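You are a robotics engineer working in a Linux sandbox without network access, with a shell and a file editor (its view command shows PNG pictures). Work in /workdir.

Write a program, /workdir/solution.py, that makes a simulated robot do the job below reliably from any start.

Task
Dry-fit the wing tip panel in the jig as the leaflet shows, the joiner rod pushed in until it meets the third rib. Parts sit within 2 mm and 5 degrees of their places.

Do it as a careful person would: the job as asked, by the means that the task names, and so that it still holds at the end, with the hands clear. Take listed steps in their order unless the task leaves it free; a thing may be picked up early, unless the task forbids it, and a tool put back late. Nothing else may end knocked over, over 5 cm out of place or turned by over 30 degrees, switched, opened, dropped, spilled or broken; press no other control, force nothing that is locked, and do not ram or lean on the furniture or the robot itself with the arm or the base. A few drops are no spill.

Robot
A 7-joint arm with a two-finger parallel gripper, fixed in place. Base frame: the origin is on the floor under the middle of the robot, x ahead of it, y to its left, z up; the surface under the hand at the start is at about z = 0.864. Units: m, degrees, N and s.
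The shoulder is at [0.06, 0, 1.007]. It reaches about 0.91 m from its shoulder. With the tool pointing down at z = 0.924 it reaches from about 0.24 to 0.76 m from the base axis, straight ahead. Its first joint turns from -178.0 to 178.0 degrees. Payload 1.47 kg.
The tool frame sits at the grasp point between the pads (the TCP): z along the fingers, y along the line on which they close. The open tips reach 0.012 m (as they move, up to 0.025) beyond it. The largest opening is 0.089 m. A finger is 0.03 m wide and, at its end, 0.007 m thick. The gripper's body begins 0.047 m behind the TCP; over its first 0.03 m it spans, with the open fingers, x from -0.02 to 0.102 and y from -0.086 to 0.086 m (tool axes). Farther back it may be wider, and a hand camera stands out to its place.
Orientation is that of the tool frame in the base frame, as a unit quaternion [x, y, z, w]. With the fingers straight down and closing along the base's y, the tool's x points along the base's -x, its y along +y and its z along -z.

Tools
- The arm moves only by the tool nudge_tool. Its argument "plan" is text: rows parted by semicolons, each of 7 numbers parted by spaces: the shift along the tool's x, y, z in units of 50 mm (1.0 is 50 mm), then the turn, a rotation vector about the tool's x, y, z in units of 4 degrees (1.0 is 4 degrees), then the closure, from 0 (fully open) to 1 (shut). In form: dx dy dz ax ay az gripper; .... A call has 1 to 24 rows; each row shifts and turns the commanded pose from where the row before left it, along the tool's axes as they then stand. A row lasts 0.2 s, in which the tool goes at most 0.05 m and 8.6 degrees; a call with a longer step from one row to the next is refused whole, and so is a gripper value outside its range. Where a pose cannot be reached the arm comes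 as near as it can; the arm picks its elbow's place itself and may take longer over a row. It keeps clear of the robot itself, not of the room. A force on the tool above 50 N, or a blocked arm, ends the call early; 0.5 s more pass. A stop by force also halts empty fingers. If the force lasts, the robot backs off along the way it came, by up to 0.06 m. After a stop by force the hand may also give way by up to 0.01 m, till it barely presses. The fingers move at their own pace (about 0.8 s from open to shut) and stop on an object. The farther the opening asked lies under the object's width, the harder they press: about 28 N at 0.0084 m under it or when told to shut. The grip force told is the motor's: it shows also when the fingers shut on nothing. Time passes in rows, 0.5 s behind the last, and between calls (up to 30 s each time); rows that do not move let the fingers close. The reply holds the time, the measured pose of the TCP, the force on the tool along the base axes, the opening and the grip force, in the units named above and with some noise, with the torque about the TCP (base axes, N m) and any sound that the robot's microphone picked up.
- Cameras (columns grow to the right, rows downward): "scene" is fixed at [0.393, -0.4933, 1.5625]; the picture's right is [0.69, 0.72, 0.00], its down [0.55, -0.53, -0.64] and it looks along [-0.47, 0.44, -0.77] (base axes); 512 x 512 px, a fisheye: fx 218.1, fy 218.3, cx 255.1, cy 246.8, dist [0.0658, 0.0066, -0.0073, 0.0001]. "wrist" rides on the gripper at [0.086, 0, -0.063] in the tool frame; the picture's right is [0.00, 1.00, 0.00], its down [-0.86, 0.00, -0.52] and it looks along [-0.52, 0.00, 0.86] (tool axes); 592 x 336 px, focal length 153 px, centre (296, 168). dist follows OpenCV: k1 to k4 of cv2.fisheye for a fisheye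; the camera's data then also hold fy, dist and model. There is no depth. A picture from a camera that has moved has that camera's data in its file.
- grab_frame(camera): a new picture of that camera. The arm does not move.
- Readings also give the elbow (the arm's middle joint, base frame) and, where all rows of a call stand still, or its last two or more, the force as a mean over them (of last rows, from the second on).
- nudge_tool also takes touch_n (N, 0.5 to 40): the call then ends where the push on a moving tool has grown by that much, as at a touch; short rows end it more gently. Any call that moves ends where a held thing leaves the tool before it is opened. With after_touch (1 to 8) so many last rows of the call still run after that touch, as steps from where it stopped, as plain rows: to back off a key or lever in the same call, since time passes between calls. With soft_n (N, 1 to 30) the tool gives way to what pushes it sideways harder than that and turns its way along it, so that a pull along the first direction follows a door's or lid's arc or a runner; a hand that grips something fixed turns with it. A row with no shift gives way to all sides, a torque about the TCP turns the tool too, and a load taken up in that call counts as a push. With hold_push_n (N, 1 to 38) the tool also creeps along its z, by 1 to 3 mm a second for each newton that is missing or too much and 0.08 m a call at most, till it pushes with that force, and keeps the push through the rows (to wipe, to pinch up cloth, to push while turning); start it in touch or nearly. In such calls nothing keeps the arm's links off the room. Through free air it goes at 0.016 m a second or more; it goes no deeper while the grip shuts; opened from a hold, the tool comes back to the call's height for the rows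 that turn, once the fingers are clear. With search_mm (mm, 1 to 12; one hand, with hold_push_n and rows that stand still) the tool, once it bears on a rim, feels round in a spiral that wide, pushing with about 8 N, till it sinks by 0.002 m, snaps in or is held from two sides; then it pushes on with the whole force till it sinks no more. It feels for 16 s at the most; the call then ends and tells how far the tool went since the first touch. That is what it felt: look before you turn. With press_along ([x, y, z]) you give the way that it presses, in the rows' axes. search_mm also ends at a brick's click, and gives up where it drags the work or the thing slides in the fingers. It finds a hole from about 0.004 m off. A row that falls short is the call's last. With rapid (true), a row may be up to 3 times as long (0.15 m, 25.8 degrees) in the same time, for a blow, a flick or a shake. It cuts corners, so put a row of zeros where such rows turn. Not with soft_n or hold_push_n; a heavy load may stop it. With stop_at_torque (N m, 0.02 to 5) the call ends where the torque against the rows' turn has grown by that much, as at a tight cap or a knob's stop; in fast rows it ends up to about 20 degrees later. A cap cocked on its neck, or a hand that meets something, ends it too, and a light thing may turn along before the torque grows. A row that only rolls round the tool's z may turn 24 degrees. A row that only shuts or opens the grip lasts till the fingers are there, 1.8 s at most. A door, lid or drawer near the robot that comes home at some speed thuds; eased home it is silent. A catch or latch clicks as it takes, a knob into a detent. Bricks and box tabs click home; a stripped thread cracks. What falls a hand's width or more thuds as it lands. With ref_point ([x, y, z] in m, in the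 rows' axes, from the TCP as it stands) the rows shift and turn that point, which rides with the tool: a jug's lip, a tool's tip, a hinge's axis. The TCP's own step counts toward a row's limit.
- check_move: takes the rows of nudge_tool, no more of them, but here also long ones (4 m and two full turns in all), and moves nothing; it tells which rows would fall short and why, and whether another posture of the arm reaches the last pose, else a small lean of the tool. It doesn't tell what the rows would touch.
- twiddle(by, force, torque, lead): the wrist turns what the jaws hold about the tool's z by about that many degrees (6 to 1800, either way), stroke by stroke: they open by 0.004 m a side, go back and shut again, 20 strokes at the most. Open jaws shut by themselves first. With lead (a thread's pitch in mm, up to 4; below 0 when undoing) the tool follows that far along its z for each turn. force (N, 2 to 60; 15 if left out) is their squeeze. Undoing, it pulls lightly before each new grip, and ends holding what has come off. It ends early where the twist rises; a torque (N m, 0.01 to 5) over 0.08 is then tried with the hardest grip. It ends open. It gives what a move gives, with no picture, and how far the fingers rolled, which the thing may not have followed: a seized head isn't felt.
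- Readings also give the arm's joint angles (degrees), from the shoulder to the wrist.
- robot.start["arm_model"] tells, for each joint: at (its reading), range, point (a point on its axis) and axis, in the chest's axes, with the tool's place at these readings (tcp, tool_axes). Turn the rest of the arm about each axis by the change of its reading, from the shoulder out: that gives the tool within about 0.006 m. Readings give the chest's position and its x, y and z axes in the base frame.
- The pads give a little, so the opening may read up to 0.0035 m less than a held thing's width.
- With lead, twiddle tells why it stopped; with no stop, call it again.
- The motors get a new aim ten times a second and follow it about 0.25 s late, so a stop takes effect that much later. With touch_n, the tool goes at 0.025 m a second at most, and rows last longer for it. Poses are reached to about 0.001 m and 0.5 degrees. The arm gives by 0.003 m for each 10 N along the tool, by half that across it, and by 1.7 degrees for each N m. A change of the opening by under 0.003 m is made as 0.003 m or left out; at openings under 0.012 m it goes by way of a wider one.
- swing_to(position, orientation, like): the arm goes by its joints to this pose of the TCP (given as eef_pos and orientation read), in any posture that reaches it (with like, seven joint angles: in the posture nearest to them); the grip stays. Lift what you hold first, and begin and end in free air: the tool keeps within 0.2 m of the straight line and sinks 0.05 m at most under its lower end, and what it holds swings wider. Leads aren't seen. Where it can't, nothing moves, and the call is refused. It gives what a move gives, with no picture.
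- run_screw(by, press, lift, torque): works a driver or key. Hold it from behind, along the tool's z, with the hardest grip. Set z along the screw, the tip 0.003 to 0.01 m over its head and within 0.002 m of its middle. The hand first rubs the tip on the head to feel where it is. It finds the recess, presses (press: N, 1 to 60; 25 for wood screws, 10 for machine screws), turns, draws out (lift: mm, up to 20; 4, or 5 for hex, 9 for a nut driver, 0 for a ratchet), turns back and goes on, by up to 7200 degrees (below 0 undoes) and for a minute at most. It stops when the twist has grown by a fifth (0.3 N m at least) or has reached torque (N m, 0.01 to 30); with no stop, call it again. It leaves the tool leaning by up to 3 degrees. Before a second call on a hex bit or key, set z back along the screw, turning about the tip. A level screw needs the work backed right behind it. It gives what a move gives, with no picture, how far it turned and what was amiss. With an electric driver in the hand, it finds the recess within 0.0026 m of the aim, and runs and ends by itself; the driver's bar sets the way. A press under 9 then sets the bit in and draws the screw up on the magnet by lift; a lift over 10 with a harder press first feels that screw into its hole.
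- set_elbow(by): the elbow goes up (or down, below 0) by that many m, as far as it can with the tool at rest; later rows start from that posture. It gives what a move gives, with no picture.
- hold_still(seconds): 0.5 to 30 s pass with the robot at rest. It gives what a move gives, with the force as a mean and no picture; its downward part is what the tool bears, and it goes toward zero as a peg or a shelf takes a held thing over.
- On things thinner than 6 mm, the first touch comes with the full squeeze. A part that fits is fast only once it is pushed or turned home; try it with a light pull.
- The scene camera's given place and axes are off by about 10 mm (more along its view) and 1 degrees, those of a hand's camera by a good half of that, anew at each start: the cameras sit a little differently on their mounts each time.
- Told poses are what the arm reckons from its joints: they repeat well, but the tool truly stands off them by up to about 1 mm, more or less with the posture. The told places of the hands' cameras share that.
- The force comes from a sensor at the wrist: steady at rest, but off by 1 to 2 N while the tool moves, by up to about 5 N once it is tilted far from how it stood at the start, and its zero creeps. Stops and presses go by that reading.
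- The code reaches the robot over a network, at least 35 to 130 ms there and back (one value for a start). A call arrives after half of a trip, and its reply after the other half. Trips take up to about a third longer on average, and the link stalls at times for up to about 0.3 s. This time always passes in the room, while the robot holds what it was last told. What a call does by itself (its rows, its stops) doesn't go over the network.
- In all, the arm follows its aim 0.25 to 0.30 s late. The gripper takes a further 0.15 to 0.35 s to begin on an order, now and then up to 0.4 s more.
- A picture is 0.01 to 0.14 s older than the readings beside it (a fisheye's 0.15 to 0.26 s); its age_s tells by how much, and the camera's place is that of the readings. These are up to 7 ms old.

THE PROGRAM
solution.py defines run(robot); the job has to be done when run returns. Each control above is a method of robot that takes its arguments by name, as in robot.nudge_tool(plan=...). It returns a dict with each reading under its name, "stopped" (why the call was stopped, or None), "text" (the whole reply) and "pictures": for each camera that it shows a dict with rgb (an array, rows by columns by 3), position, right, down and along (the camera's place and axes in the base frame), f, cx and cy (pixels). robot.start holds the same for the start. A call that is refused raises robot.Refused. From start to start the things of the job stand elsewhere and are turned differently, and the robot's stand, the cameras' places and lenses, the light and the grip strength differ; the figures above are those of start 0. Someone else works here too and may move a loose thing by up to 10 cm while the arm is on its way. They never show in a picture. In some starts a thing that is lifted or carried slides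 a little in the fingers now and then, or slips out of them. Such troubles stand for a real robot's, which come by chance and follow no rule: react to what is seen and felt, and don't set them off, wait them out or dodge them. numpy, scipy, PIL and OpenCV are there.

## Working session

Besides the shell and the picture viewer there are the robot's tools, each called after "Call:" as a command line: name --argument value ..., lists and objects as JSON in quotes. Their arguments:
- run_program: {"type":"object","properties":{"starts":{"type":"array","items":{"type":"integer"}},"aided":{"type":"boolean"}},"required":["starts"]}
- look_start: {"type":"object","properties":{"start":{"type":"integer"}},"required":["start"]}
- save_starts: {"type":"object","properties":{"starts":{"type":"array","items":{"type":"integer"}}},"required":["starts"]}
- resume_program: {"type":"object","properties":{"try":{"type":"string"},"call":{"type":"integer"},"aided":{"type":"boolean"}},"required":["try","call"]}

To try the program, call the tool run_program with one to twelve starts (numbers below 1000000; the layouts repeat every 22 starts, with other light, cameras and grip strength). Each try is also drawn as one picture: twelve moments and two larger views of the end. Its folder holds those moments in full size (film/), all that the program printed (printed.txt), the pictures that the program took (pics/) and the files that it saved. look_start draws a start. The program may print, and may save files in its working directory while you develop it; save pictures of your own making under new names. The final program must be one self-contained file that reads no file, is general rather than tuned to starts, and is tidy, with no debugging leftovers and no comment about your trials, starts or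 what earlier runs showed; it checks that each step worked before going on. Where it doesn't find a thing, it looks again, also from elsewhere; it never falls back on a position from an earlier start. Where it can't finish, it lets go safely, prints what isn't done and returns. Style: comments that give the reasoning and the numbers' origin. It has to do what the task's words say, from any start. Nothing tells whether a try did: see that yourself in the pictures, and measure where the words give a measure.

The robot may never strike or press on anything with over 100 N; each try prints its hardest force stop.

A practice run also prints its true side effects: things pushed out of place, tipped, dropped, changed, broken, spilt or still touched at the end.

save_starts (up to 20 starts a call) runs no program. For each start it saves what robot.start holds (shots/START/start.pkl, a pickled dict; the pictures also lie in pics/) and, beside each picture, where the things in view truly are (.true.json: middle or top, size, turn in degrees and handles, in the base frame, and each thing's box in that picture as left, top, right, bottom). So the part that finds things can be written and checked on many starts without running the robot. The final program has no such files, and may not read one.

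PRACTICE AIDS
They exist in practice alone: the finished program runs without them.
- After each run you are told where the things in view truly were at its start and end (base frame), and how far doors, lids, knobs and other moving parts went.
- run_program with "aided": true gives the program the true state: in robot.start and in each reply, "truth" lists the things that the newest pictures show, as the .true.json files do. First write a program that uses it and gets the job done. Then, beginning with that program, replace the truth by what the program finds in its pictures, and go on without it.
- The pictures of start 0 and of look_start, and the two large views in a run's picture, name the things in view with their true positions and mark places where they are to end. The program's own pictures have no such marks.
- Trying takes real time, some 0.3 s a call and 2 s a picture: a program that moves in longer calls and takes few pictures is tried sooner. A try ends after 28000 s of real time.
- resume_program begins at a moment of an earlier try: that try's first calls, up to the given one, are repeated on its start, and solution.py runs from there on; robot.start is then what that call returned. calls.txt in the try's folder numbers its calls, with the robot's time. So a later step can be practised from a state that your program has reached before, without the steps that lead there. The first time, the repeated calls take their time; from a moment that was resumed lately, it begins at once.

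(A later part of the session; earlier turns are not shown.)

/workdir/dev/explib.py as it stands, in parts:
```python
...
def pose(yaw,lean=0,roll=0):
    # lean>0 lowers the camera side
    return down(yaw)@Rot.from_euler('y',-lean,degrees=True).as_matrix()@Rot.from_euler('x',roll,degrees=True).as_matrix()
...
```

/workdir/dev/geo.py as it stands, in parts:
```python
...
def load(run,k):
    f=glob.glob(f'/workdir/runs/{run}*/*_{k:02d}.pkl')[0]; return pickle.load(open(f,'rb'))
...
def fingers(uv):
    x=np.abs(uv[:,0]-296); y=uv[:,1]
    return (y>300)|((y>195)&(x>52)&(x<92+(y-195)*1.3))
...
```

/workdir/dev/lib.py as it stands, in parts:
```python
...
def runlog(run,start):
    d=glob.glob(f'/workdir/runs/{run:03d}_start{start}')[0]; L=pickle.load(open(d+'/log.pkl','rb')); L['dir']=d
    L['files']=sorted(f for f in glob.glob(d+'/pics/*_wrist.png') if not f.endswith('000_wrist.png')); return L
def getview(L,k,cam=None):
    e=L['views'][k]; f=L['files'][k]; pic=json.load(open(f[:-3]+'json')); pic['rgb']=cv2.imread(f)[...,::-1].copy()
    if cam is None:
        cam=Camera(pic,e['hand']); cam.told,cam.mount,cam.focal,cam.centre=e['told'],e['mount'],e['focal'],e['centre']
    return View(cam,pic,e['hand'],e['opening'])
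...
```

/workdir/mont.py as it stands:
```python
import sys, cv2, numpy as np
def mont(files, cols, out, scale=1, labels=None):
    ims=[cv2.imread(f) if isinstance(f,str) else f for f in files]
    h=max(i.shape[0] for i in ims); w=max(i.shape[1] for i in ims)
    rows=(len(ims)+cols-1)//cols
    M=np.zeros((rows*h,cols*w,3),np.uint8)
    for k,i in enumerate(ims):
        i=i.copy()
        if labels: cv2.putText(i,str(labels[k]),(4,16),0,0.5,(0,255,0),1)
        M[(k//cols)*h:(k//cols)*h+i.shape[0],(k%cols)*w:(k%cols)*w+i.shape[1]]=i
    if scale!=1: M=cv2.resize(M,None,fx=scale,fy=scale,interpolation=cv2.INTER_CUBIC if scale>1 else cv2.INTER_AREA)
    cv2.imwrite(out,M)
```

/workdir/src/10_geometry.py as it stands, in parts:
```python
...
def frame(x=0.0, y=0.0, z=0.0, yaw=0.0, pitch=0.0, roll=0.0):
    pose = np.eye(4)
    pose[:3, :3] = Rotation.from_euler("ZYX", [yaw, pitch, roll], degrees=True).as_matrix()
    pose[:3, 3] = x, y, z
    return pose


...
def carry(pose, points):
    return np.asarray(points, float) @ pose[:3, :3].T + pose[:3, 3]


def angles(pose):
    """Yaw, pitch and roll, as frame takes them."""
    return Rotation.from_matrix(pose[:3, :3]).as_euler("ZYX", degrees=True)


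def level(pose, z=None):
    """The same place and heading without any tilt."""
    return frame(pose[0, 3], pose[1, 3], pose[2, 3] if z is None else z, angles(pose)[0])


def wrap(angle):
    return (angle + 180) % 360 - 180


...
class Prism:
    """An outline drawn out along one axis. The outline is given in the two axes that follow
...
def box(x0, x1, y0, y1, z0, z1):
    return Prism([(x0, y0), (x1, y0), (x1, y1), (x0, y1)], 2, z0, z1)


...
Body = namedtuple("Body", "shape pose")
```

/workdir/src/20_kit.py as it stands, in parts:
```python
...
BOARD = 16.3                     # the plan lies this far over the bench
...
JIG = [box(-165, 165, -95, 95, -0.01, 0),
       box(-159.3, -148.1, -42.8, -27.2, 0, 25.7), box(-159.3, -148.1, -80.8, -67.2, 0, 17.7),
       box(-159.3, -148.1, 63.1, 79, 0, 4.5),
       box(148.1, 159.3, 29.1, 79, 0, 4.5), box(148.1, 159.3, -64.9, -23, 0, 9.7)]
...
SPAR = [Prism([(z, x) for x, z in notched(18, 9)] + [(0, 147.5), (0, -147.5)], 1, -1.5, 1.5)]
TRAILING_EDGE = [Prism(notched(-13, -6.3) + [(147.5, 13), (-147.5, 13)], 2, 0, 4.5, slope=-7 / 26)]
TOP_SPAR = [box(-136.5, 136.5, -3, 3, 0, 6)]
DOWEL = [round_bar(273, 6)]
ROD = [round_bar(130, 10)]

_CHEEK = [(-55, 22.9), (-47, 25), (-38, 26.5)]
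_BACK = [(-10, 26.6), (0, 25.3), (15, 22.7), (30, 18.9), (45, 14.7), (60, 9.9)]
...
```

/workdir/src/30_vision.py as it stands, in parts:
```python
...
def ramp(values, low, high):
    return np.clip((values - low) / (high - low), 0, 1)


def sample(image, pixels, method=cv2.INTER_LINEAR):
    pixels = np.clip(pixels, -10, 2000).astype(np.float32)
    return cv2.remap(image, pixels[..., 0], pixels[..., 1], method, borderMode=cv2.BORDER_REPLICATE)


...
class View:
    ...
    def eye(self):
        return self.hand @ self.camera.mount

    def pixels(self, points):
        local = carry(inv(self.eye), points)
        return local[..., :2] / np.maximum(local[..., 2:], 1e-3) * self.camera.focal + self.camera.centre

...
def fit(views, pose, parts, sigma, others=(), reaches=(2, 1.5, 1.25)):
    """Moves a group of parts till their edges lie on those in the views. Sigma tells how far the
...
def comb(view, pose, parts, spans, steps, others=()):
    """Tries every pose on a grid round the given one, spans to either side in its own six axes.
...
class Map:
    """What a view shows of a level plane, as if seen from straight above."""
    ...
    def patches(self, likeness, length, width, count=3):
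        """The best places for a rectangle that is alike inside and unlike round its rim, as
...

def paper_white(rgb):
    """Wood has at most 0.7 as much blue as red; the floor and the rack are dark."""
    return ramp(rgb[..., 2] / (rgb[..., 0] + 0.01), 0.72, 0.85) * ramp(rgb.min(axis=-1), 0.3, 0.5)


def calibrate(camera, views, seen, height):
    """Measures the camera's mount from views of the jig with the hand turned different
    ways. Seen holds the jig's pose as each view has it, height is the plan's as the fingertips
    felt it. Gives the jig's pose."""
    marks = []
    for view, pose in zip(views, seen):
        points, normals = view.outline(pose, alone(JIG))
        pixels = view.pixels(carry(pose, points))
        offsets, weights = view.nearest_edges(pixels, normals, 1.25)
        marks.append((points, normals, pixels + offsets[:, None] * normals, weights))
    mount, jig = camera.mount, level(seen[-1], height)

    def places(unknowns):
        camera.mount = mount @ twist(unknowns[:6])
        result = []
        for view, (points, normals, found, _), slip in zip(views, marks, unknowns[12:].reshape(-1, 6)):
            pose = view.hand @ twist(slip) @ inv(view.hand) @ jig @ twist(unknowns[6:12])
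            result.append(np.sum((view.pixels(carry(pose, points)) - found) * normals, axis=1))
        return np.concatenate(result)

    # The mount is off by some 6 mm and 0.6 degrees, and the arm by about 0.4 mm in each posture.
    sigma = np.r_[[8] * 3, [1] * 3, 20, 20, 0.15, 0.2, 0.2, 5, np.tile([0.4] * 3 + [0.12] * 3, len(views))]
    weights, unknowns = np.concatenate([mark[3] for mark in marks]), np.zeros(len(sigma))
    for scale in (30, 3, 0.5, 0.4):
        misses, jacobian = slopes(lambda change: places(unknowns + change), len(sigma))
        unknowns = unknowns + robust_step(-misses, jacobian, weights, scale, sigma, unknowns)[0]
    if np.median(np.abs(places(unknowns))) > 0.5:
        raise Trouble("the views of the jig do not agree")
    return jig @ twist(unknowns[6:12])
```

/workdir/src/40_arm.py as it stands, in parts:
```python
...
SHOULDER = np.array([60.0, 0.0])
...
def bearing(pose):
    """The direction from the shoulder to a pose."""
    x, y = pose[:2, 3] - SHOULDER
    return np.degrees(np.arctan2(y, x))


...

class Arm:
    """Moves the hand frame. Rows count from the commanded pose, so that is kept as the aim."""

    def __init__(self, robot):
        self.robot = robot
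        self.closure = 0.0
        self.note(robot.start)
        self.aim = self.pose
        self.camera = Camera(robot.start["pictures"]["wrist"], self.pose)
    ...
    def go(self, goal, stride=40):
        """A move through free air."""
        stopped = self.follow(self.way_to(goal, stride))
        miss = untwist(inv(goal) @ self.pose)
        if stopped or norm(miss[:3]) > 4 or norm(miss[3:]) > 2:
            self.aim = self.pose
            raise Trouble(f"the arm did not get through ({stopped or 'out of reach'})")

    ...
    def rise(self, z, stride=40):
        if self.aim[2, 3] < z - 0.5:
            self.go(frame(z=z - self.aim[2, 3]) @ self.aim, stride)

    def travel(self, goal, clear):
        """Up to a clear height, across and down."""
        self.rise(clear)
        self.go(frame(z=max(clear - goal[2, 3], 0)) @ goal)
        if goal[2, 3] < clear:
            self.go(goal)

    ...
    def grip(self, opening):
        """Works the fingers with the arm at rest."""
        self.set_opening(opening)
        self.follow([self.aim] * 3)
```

View /workdir/v/a.png

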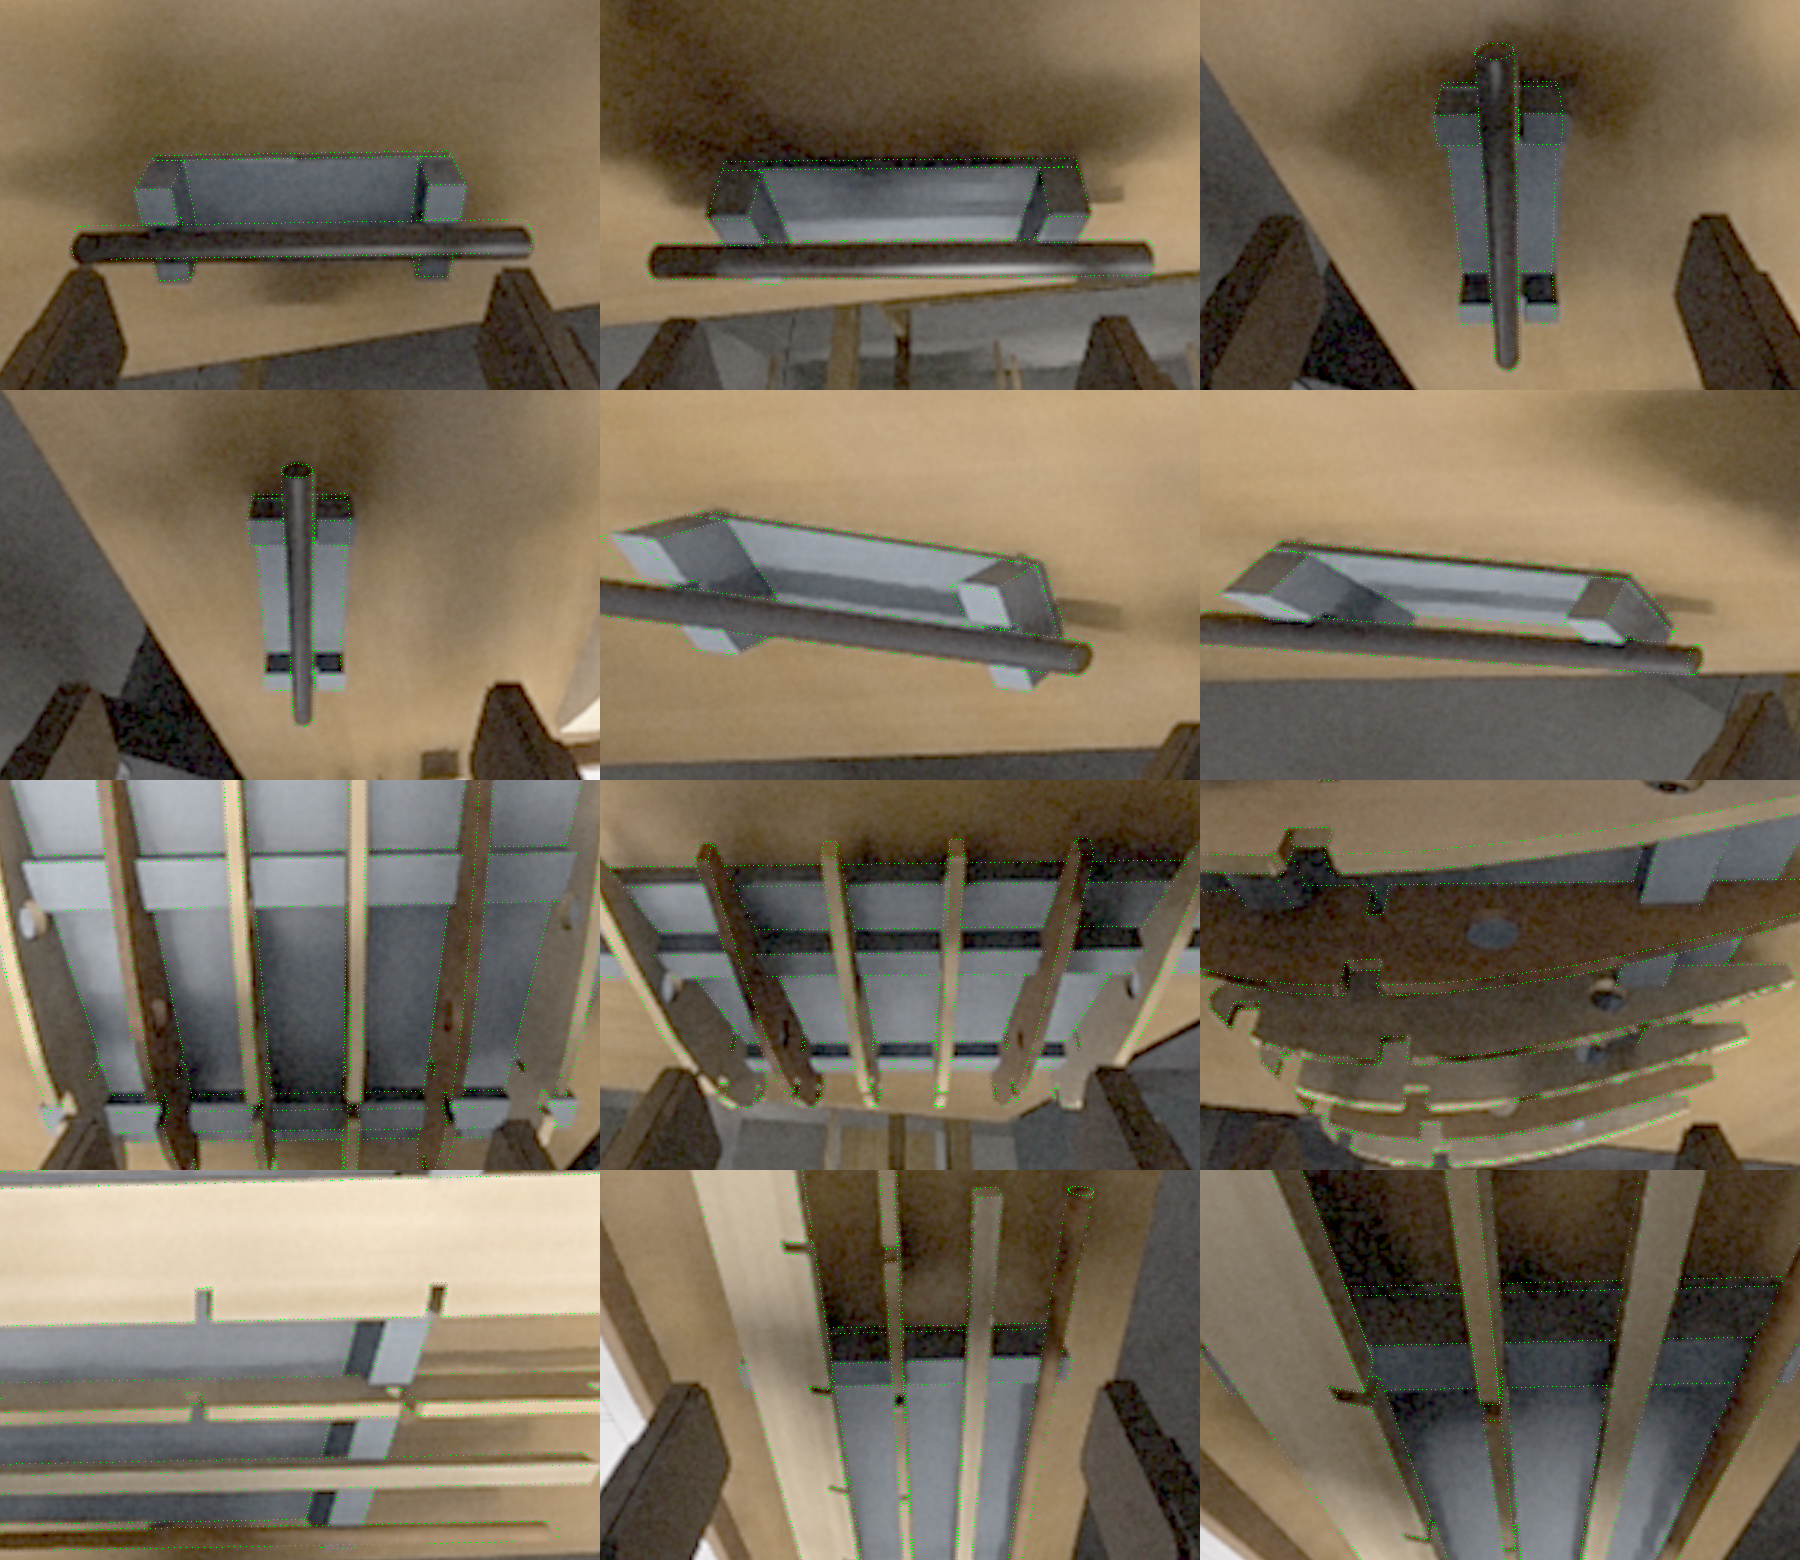

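```bash
cd /workdir; python3 - <<'E'
p='src/20_kit.py'; s=open(p).read()
a=s.index('_CHEEK =')
s=s[:a]+'''_CHIN = [(-45, 0), (-57, 0.6), (-66, 1.5), (-72.5, 4.6), (-75, 8.9), (-72.5, 12.6), (-67.4, 17)]
_CHEEK = [(-60.6, 20.5), (-55, 22.7), (-47, 24.8), (-38, 26.2), (-28.3, 26.9)]
_BACK = [(-21.7, 27), (-10, 26.4), (0, 25.2), (15, 22.6), (30, 19), (45, 14.8), (60, 10.2)]
RIB = [Prism(_CHIN + [(-67.4, 10.5), (-60.6, 10.5)] + _CHEEK + [(-28.3, 21), (-21.7, 21)] + _BACK
             + [(75, 5), (75, 0), (-23.3, 0), (-23.3, 9), (-26.7, 9), (-26.7, 0)], 0, -1.5, 1.5)]
# The tip block has the ribs' outline and origin, without the notches and the end of the tail.
TIP_BLOCK = [Prism(_CHIN + _CHEEK + _BACK + [(68, 7.8), (68, 0), (-23.1, 0), (-23.1, 18.5), (-26.9, 18.5), (-26.9, 0)],
                   0, -10, 10)]

# The three grey-blue stands, each with its origin on the bench.
RIB_HOLDER = [box(-90, 90, -65.2, 59.4, 0, 7.7), box(-90, 90, -51.5, -42, 7.7, 15.7), box(-90, 90, 29, 41, 7.7, 15.7)]
STICK_REST = [box(-80, 80, -54, 50, 0, 3), box(-80, -70, -54, 50, 3, 17.6), box(70, 80, -54, 50, 3, 17.6)]
_FORK = [(-17.3, 3), (17.3, 3), (17.3, 18), (5.5, 18), (5.5, 14.6), (-5.5, 14.6), (-5.5, 18), (-17.3, 18)]
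ROD_REST = [box(-45.3, 45.3, -17.3, 17.3, 0, 3), Prism(_FORK, 0, -45.3, -35.3), Prism(_FORK, 0, 35.3, 45.3)]
'''
open(p,'w').write(s)
E
cat > /tmp/a.py <<'E'
exec(open('/workdir/dev/lib.py').read())
ims=[]
for s in (0,2,5,9,10,14,18,20):
    L=runlog(11,s); v=getview(L,5); J=L['jig']; m=Map(v,(J@frame(0,-60,-5))[:3,3],520)
    M=cv2.getRotationMatrix2D((208,208),angles(J)[0],1); W=lambda a:cv2.warpAffine(a.astype(np.float32),M,(417,417))[::-1][110:300]
    white=np.median(sample(v.image,v.pixels(carry(J,np.array([[[x,y,0] for x in range(-140,141,20)] for y in range(-20,50,10)],float)))).reshape(-1,3),axis=0); print(s,white)
    rgb=m.rgb/(white/white.mean()); ratio=rgb[...,2]/(rgb[...,0]+.005)
    g=lambda a:np.repeat(np.clip(a,0,1)[...,None],3,2)
    ims.append((255*np.hstack([W(m.rgb[...,::-1]*m.shown[...,None]),W(g(ramp(ratio,.9,1.3))),W(g(ramp(ratio,.2,.9))),W(g(rgb[...,2]))])).astype(np.uint8))
mont(ims,1,'v/a.png')
E
python3 /tmp/a.py
```

```text
0 [0.89 0.88 0.82]
2 [0.85 0.85 0.86]
5 [0.89 0.91 0.93]
9 [0.95 0.94 0.9 ]
10 [0.79 0.8  0.8 ]
14 [0.88 0.88 0.91]
18 [0.97 0.97 1.  ]
20 [0.95 0.96 0.91]
```

View /workdir/v/a.png

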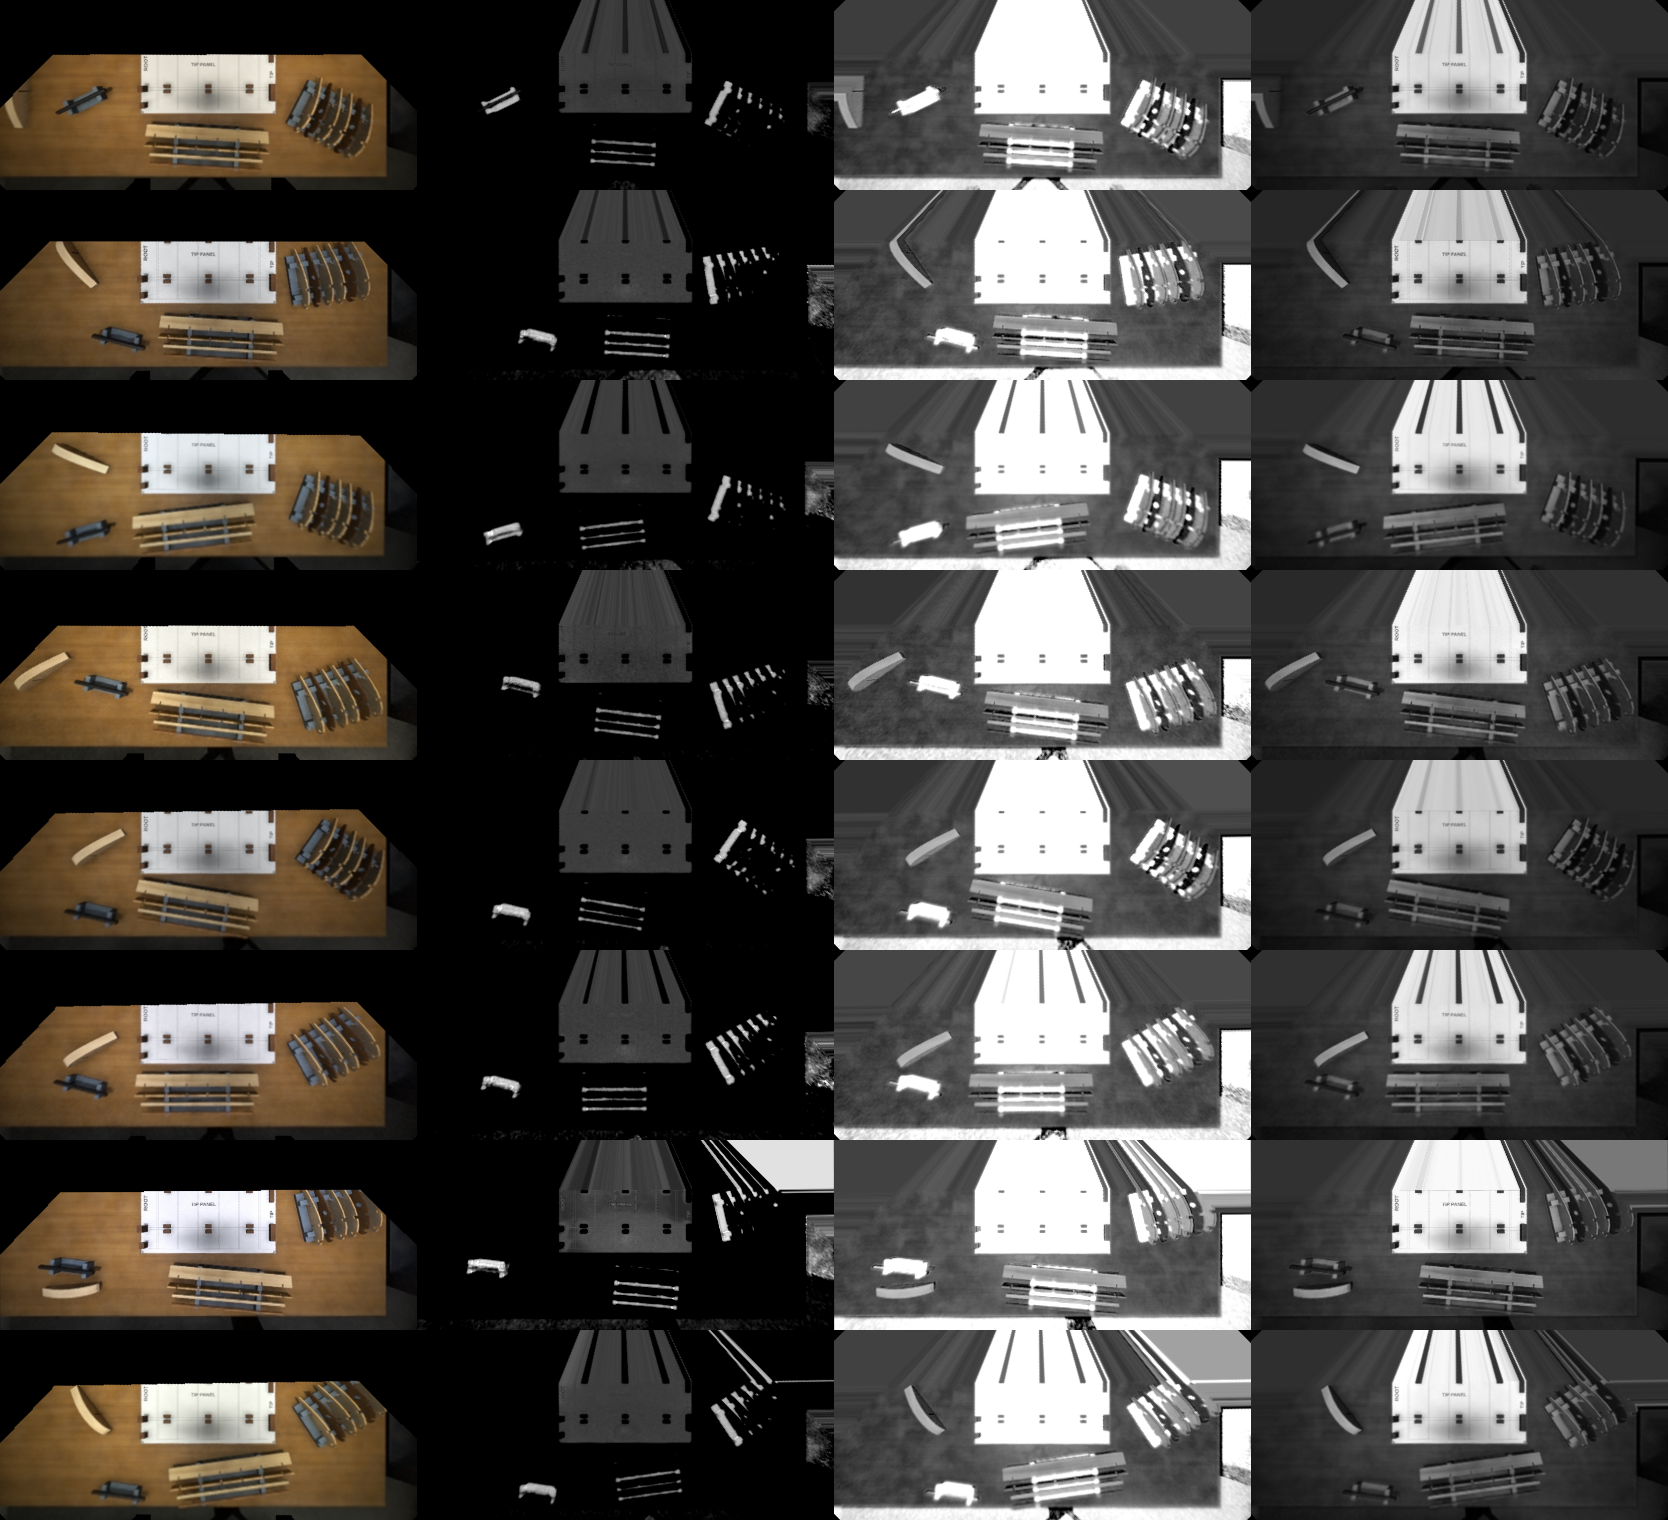

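```bash
cd /workdir; cat >> src/20_kit.py <<'E'

# A stand: its shape, and the size and height of the patch of colour that it makes from above.
# The tip block lies on the bare bench and is its own patch.
Stand = namedtuple("Stand", "name shape patch height")
STICKS = Stand("stick rest", STICK_REST, (160, 90), 10)
RIBS = Stand("rib holder", RIB_HOLDER, (175, 120), 10)
JOINER = Stand("joiner rest", ROD_REST, (90, 35), 8)
BARE = Stand("tip block", [], (140, 20), 20)

# A part: where it lies on its stand, the hand's pose on it, and its width between the fingers.
Part = namedtuple("Part", "name shape stand stored grip width")
# Sticks are taken 50 mm from the jig's middle, where neither clamps nor ribs are in the way.
MAIN_SPAR = Part("main spar", SPAR, STICKS, frame(0, 0, 10.8), frame(-50, 0, 3, 180), 3)
EDGE = Part("trailing edge", TRAILING_EDGE, STICKS, frame(0, 33.9, 17.6), frame(50, 0, -1.5, 180), 26)
NOSE = Part("leading edge dowel", DOWEL, STICKS, frame(0, -46.9, 19.3), frame(-39.5, 0, -5, 180), 6)
CAP = Part("top spar", TOP_SPAR, STICKS, frame(0, -23.9, 16.2), frame(-39.5, 0, -1, 180), 6)
# Ribs are taken just behind the slot, with the hand leaning 10 degrees to reach the root stations.
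HELD_RIBS = [Part(f"rib {slot + 1} of the holder", RIB, RIBS, frame(28 * slot - 70, 0, 8.2),
                  frame(0, 0, 6, 90, -10), 3) for slot in range(6)]
# The block ends up against the last rib, so the fingers may take its crown only.
BLOCK = Part("tip block", TIP_BLOCK, BARE, frame(), frame(0, -22, 20.5, 90), 20)
# The rod is taken behind the fork of its rest, which lets it pass both bores in one grip.
JOINER_ROD = Part("joiner rod", ROD, JOINER, frame(0, 0, 19.6), frame(-63, 0, -5), 10)
PARTS = [MAIN_SPAR, EDGE, *HELD_RIBS, BLOCK, NOSE, CAP, JOINER_ROD]
E
python3 - <<'E'
p='/workdir/src/40_arm.py'; s=open(p).read()
s=s.replace('''class Arm:''','''def spare_reach(pose):
    """What is left of the arm's length. By the arm model, the wrist lies 222 mm behind the tool
    and 76 mm nearer the shoulder, and upper arm and forearm make 649 mm."""
    up = pose[:3, 2]
    out = pose[:3, 3] + 272 * up - [*SHOULDER, 1007]
    across = out - (out @ up) * up
    return 649 - norm(out - 76 * across / norm(across))


def leaning(pose, spare=15):
    """The pose, tilted about the fingertips toward the robot as far as it takes to reach it."""
    swivel = frame(*pose[:3, 3], bearing(pose))
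    for lean in range(36):
        tilted = swivel @ frame(pitch=-lean) @ inv(swivel) @ pose
        if spare_reach(tilted) > spare:
            break
    return tilted


def above(pose, height):
    return frame(z=height) @ pose


class Arm:''').replace("222 mm behind the tool","272 mm behind the fingertips")
s=s.replace("self.go(frame(z=z - self.aim[2, 3]) @ self.aim, stride)","self.go(above(self.aim, z - self.aim[2, 3]), stride)")
s=s.replace("self.go(frame(z=max(clear - goal[2, 3], 0)) @ goal)","self.go(above(goal, max(clear - goal[2, 3], 0)))")
open(p,'w').write(s)
p='/workdir/src/30_vision.py'; s=open(p).read()
a=s.index('def paper_white'); b=s.index('def calibrate')
s=s[:a]+'''def blueness(rgb):
    """Blue over red: about 0.35 for the bench, 0.6 for balsa, 1 for paper and 1.3 for the stands."""
    return rgb[..., 2] / (rgb[..., 0] + 0.01)


def paper_white(rgb):
    return ramp(blueness(rgb), 0.72, 0.85) * ramp(rgb.min(axis=-1), 0.3, 0.5)


def stand_blue(rgb):
    """Grey-blue, with the gaps filled where ribs or sticks lie on it."""
    blue = cv2.blur(ramp(blueness(rgb), 1.0, 1.15) * ramp(rgb[..., 2], 0.12, 0.2), (2, 2))
    return cv2.morphologyEx(blue, cv2.MORPH_CLOSE, cv2.getStructuringElement(cv2.MORPH_ELLIPSE, (13, 13)))


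def balsa_pale(rgb):
    return ramp(blueness(rgb), 0.42, 0.6) * ramp(-blueness(rgb), -0.9, -0.78) * ramp(rgb[..., 0], 0.2, 0.5)


'''+s[b:]
open(p,'w').write(s)
E
cat > /tmp/a.py <<'E'
exec(open('/workdir/dev/lib.py').read())
def group(st): return [Body(st.shape,np.eye(4))]*bool(st.shape)+[Body(p.shape,p.stored) for p in PARTS if p.stand is st]
for s in (0,1,2,4,5,8,9,10,14,17,18,20):
  L=runlog(11,s); J=L['jig']; T={}
  for c in ('scene','wrist'):
    for t in json.load(open(f'shots/{s}/pics/000_{c}.true.json'))['things']: T.setdefault(t['name'],[]).append(t)
  for st,tn,ks in ((STICKS,'slotted main spar',[5]),(RIBS,'outer rib',[6]),(JOINER,'carbon joiner rod',[5]),(BARE,'slotted tip block',[5])):
    tc=np.mean([t['centre'] for t in T[tn]],0)*1000; ty=T[tn][0]['yaw']
    v=getview(L,ks[0]); t0=time.time(); m=Map(v,(J@frame(0,-60,st.height-BOARD))[:3,3],560)
    white=np.median(sample(v.image,v.pixels(carry(J,np.array([[[x,y,0] for x in range(-140,141,20)] for y in range(-20,50,10)],float)))).reshape(-1,3),axis=0)
    rgb=(m.rgb/(white/white.mean())).astype(np.float32); like=(balsa_pale if st is BARE else stand_blue)(rgb)
    out=[]
    for c,p in m.patches(like,*st.patch,count=4):
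        p=level(p,J[2,3]-BOARD); best=(0,0,p)
        for fl in (0,180):
            q,sc=comb(v,p@frame(yaw=fl),group(st),(18,18,0,0,0,10),(2,2,1,1,1,2),[Body(JIG,J)]); f=fit([v],q,group(st),(3,3,1,.3,.3,2),[Body(JIG,J)])
            if sc>best[0]: best=(sc,f.support,f.pose)
        out.append(f'{c:.2f} d{norm(p[:2,3]-tc[:2]):.0f} sc{best[0]:.2f} su{best[1]:.2f} e{norm(best[2][:2,3]-tc[:2]):.0f},{wrap(angles(best[2])[0]-ty):.0f}')
    print(s,st.name[:5],' | '.join(out),round(time.time()-t0))
E
python3 /tmp/a.py
```

```text
0 stick 0.21 d287 sc0.18 su0.21 e268,26 | 0.18 d312 sc0.09 su0.10 e312,-171 | 0.16 d30 sc0.38 su0.42 e30,180 | 0.06 d365 sc0.15 su0.26 e363,164 2
0 rib h 0.39 d6 sc0.41 su0.85 e1,0 | 0.13 d111 sc0.23 su0.39 e111,0 | 0.10 d620 sc0.11 su0.10 e634,-72 | 0.09 d642 sc0.20 su0.27 e645,-37 2
0 joine 0.76 d9 sc0.49 su0.75 e2,-180 | 0.41 d591 sc0.21 su0.40 e597,135 | 0.37 d537 sc0.36 su0.56 e549,37 | 0.24 d46 sc0.19 su0.39 e24,-0 1
0 tip b 0.62 d560 sc0.14 su0.25 e570,-179 | 0.59 d404 sc0.15 su0.35 e397,173 | 0.39 d64 sc0.10 su0.16 e61,113 | 0.30 d727 sc0.14 su0.34 e721,-102 1
1 stick 0.42 d19 sc0.58 su0.86 e0,1 | 0.33 d328 sc0.12 su0.23 e336,16 | 0.15 d231 sc0.14 su0.16 e226,105 | 0.12 d95 sc0.37 su0.57 e76,1 2
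1 rib h 0.80 d1 sc0.46 su0.87 e1,-0 | 0.19 d105 sc0.20 su0.45 e85,-0 | 0.11 d105 sc0.22 su0.36 e112,-0 | 0.06 d639 sc0.15 su0.21 e630,96 2
1 joine 0.62 d588 sc0.21 su0.36 e587,-174 | 0.55 d656 sc0.19 su0.42 e640,8 | 0.45 d9 sc0.50 su0.85 e2,-179 | 0.40 d549 sc0.34 su0.53 e555,-82 1
1 tip b 0.75 d14 sc0.11 su0.13 e22,95 | 0.64 d531 sc0.18 su0.47 e541,-83 | 0.61 d378 sc0.15 su0.36 e367,-87 | 0.43 d671 sc0.13 su0.28 e670,20 1
2 stick 0.33 d302 sc0.12 su0.29 e309,12 | 0.32 d11 sc0.57 su0.85 e0,-0 | 0.14 d208 sc0.19 su0.31 e235,93 | 0.13 d285 sc0.22 su0.31 e297,126 2
2 rib h 0.58 d0 sc0.42 su0.87 e0,0 | 0.11 d105 sc0.20 su0.38 e112,-0 | 0.09 d538 sc0.16 su0.20 e526,89 | 0.08 d105 sc0.10 su0.14 e86,82 2
2 joine 0.60 d499 sc0.23 su0.43 e502,-157 | 0.50 d8 sc0.51 su0.84 e2,-180 | 0.50 d568 sc0.19 su0.42 e561,-157 | 0.36 d458 sc0.37 su0.60 e462,113 1
2 tip b 0.80 d9 sc0.05 su0.11 e10,-87 | 0.64 d466 sc0.17 su0.46 e476,146 | 0.60 d320 sc0.16 su0.42 e304,141 | 0.34 d558 sc0.14 su0.38 e551,-112 1
4 stick 0.43 d14 sc0.57 su0.84 e1,1 | 0.41 d292 sc0.13 su0.27 e283,-160 | 0.15 d196 sc0.17 su0.32 e192,18 | 0.15 d235 sc0.20 su0.29 e219,-178 2
4 rib h 0.82 d3 sc0.40 su0.83 e1,0 | 0.20 d105 sc0.23 su0.46 e85,0 | 0.13 d106 sc0.21 su0.37 e111,0 | 0.10 d573 sc0.16 su0.20 e558,93 2
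4 joine 0.64 d7 sc0.46 su0.83 e2,-180 | 0.60 d511 sc0.27 su0.49 e512,176 | 0.59 d576 sc0.23 su0.46 e570,-2 | 0.39 d218 sc0.45 su0.72 e236,160 1
4 tip b 0.64 d358 sc0.16 su0.37 e367,1 | 0.61 d219 sc0.15 su0.35 e199,4 | 0.60 d19 sc0.14 su0.16 e14,85 | 0.35 d503 sc0.16 su0.33 e486,111 1
5 stick 0.22 d303 sc0.16 su0.17 e293,17 | 0.15 d261 sc0.20 su0.17 e246,174 | 0.14 d29 sc0.37 su0.40 e13,-7 | 0.06 d383 sc0.20 su0.17 e380,-125 2
5 rib h 0.46 d14 sc0.35 su0.77 e1,-1 | 0.13 d119 sc0.16 su0.22 e113,-177 | 0.09 d605 sc0.11 su0.13 e610,179 | 0.09 d654 sc0.13 su0.11 e641,124 2
5 joine 0.66 d5 sc0.42 su0.72 e3,-179 | 0.43 d599 sc0.19 su0.37 e604,144 | 0.38 d544 sc0.34 su0.45 e549,55 | 0.19 d50 sc0.25 su0.33 e31,-180 1
5 tip b 0.86 d14 sc0.08 su0.09 e23,-83 | 0.60 d387 sc0.14 su0.29 e387,125 | 0.59 d257 sc0.15 su0.35 e265,122 | 0.33 d71 sc0.15 su0.11 e66,-92 1
8 stick 0.25 d296 sc0.12 su0.25 e301,-7 | 0.18 d8 sc0.55 su0.86 e1,0 | 0.13 d201 sc0.16 su0.19 e197,58 | 0.12 d231 sc0.18 su0.21 e209,-3 2
8 rib h 0.56 d2 sc0.40 su0.78 e1,0 | 0.14 d107 sc0.21 su0.28 e88,-4 | 0.07 d104 sc0.21 su0.45 e85,0 | 0.07 d533 sc0.14 su0.19 e525,-179 2
8 joine 0.54 d523 sc0.21 su0.40 e521,156 | 0.49 d8 sc0.44 su0.79 e1,-179 | 0.36 d585 sc0.19 su0.40 e590,-11 | 0.33 d471 sc0.32 su0.61 e479,66 1
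8 tip b 0.67 d6 sc0.06 su0.07 e22,96 | 0.63 d373 sc0.12 su0.26 e381,173 | 0.61 d226 sc0.15 su0.41 e226,-179 | 0.28 d78 sc0.16 su0.03 e97,-95 1
9 stick 0.37 d300 sc0.13 su0.21 e310,-165 | 0.21 d6 sc0.57 su0.84 e1,0 | 0.13 d205 sc0.16 su0.27 e192,-154 | 0.12 d281 sc0.15 su0.18 e267,174 2
9 rib h 0.58 d1 sc0.42 su0.82 e1,0 | 0.14 d105 sc0.20 su0.39 e85,-179 | 0.11 d105 sc0.21 su0.49 e84,1 | 0.07 d558 sc0.12 su0.17 e547,-30 2
9 joine 0.61 d522 sc0.27 su0.49 e524,-150 | 0.57 d585 sc0.23 su0.44 e599,-146 | 0.47 d7 sc0.47 su0.72 e1,-179 | 0.31 d511 sc0.35 su0.55 e512,123 1
9 tip b 0.72 d13 sc0.07 su0.10 e30,-83 | 0.61 d516 sc0.17 su0.41 e523,48 | 0.57 d357 sc0.14 su0.40 e349,45 | 0.42 d676 sc0.14 su0.31 e662,166 1
10 stick 0.27 d343 sc0.21 su0.16 e336,65 | 0.13 d234 sc0.18 su0.15 e226,1 | 0.11 d13 sc0.54 su0.82 e3,0 | 0.11 d419 sc0.30 su0.25 e413,68 2
10 rib h 0.50 d9 sc0.43 su0.82 e1,0 | 0.13 d114 sc0.18 su0.30 e112,0 | 0.10 d658 sc0.18 su0.16 e655,-72 | 0.10 d606 sc0.16 su0.14 e591,-82 2
10 joine 0.52 d2 sc0.46 su0.79 e5,1 | 0.42 d570 sc0.37 su0.53 e587,68 | 0.42 d636 sc0.23 su0.36 e635,159 | 0.28 d567 sc0.24 su0.39 e571,155 1
10 tip b 0.78 d10 sc0.03 su0.02 e15,96 | 0.63 d354 sc0.10 su0.24 e367,37 | 0.61 d205 sc0.13 su0.36 e188,54 | 0.29 d93 sc0.15 su0.16 e95,101 1
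14 stick 0.43 d340 sc0.12 su0.23 e347,-151 | 0.21 d7 sc0.55 su0.80 e2,1 | 0.16 d264 sc0.10 su0.17 e278,-102 | 0.13 d267 sc0.14 su0.15 e243,155 2
14 rib h 0.81 d2 sc0.34 su0.74 e1,0 | 0.18 d105 sc0.17 su0.41 e85,0 | 0.13 d105 sc0.17 su0.30 e111,0 | 0.11 d620 sc0.14 su0.16 e615,135 2
14 joine 0.59 d636 sc0.20 su0.33 e629,-136 | 0.56 d574 sc0.23 su0.37 e586,-137 | 0.53 d6 sc0.45 su0.78 e4,-179 | 0.38 d565 sc0.29 su0.43 e565,138 1
14 tip b 0.81 d9 sc0.07 su0.11 e21,75 | 0.61 d356 sc0.13 su0.32 e361,66 | 0.60 d208 sc0.14 su0.40 e195,59 | 0.46 d549 sc0.12 su0.30 e530,178 1
17 stick 0.23 d247 sc0.12 su0.32 e247,7 | 0.22 d26 sc0.38 su0.47 e7,4 | 0.12 d295 sc0.15 su0.22 e275,-177 | 0.07 d235 sc0.15 su0.18 e247,120 2
17 rib h 0.42 d2 sc0.42 su0.89 e1,0 | 0.09 d107 sc0.22 su0.47 e87,0 | 0.08 d104 sc0.23 su0.41 e112,0 | 0.07 d552 sc0.14 su0.25 e575,175 2
17 joine 0.48 d476 sc0.39 su0.47 e475,109 | 0.47 d4 sc0.50 su0.77 e4,-179 | 0.26 d292 sc0.43 su0.79 e311,-169 | 0.18 d530 sc0.24 su0.51 e539,-161 1
17 tip b 0.63 d507 sc0.15 su0.32 e511,-172 | 0.56 d349 sc0.17 su0.47 e358,-177 | 0.52 d2 sc0.11 su0.20 e19,105 | 0.29 d604 sc0.22 su0.41 e612,101 1
18 stick 0.38 d24 sc0.39 su0.52 e5,3 | 0.30 d297 sc0.14 su0.21 e315,46 | 0.14 d94 sc0.40 su0.58 e74,0 | 0.13 d381 sc0.15 su0.14 e380,-2 2
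18 rib h 0.82 d2 sc0.43 su0.90 e1,0 | 0.19 d108 sc0.23 su0.40 e112,0 | 0.12 d103 sc0.25 su0.52 e84,0 | 0.09 d657 sc0.20 su0.22 e664,-169 2
18 joine 0.60 d635 sc0.22 su0.41 e636,-159 | 0.52 d10 sc0.50 su0.79 e1,-179 | 0.43 d599 sc0.34 su0.55 e606,110 | 0.35 d366 sc0.43 su0.64 e385,-178 1
18 tip b 0.77 d16 sc0.20 su0.36 e17,-100 | 0.60 d481 sc0.15 su0.37 e484,-96 | 0.57 d397 sc0.09 su0.32 e387,-92 | 0.56 d632 sc0.11 su0.25 e616,-178 1
20 stick 0.37 d310 sc0.11 su0.20 e315,-154 | 0.14 d214 sc0.12 su0.17 e194,25 | 0.11 d269 sc0.17 su0.21 e251,177 | 0.06 d19 sc0.56 su0.80 e1,0 2
20 rib h 0.59 d2 sc0.35 su0.77 e1,1 | 0.11 d106 sc0.20 su0.37 e112,1 | 0.10 d105 sc0.20 su0.37 e84,1 | 0.08 d566 sc0.12 su0.14 e545,170 2
20 joine 0.60 d536 sc0.22 su0.34 e536,-140 | 0.54 d591 sc0.20 su0.33 e586,-135 | 0.46 d3 sc0.46 su0.83 e4,-180 | 0.36 d514 sc0.31 su0.46 e515,132 1
20 tip b 0.69 d10 sc0.06 su0.11 e22,79 | 0.62 d448 sc0.14 su0.40 e461,-29 | 0.54 d314 sc0.11 su0.29 e299,-33 | 0.49 d568 sc0.10 su0.21 e555,99 1
```

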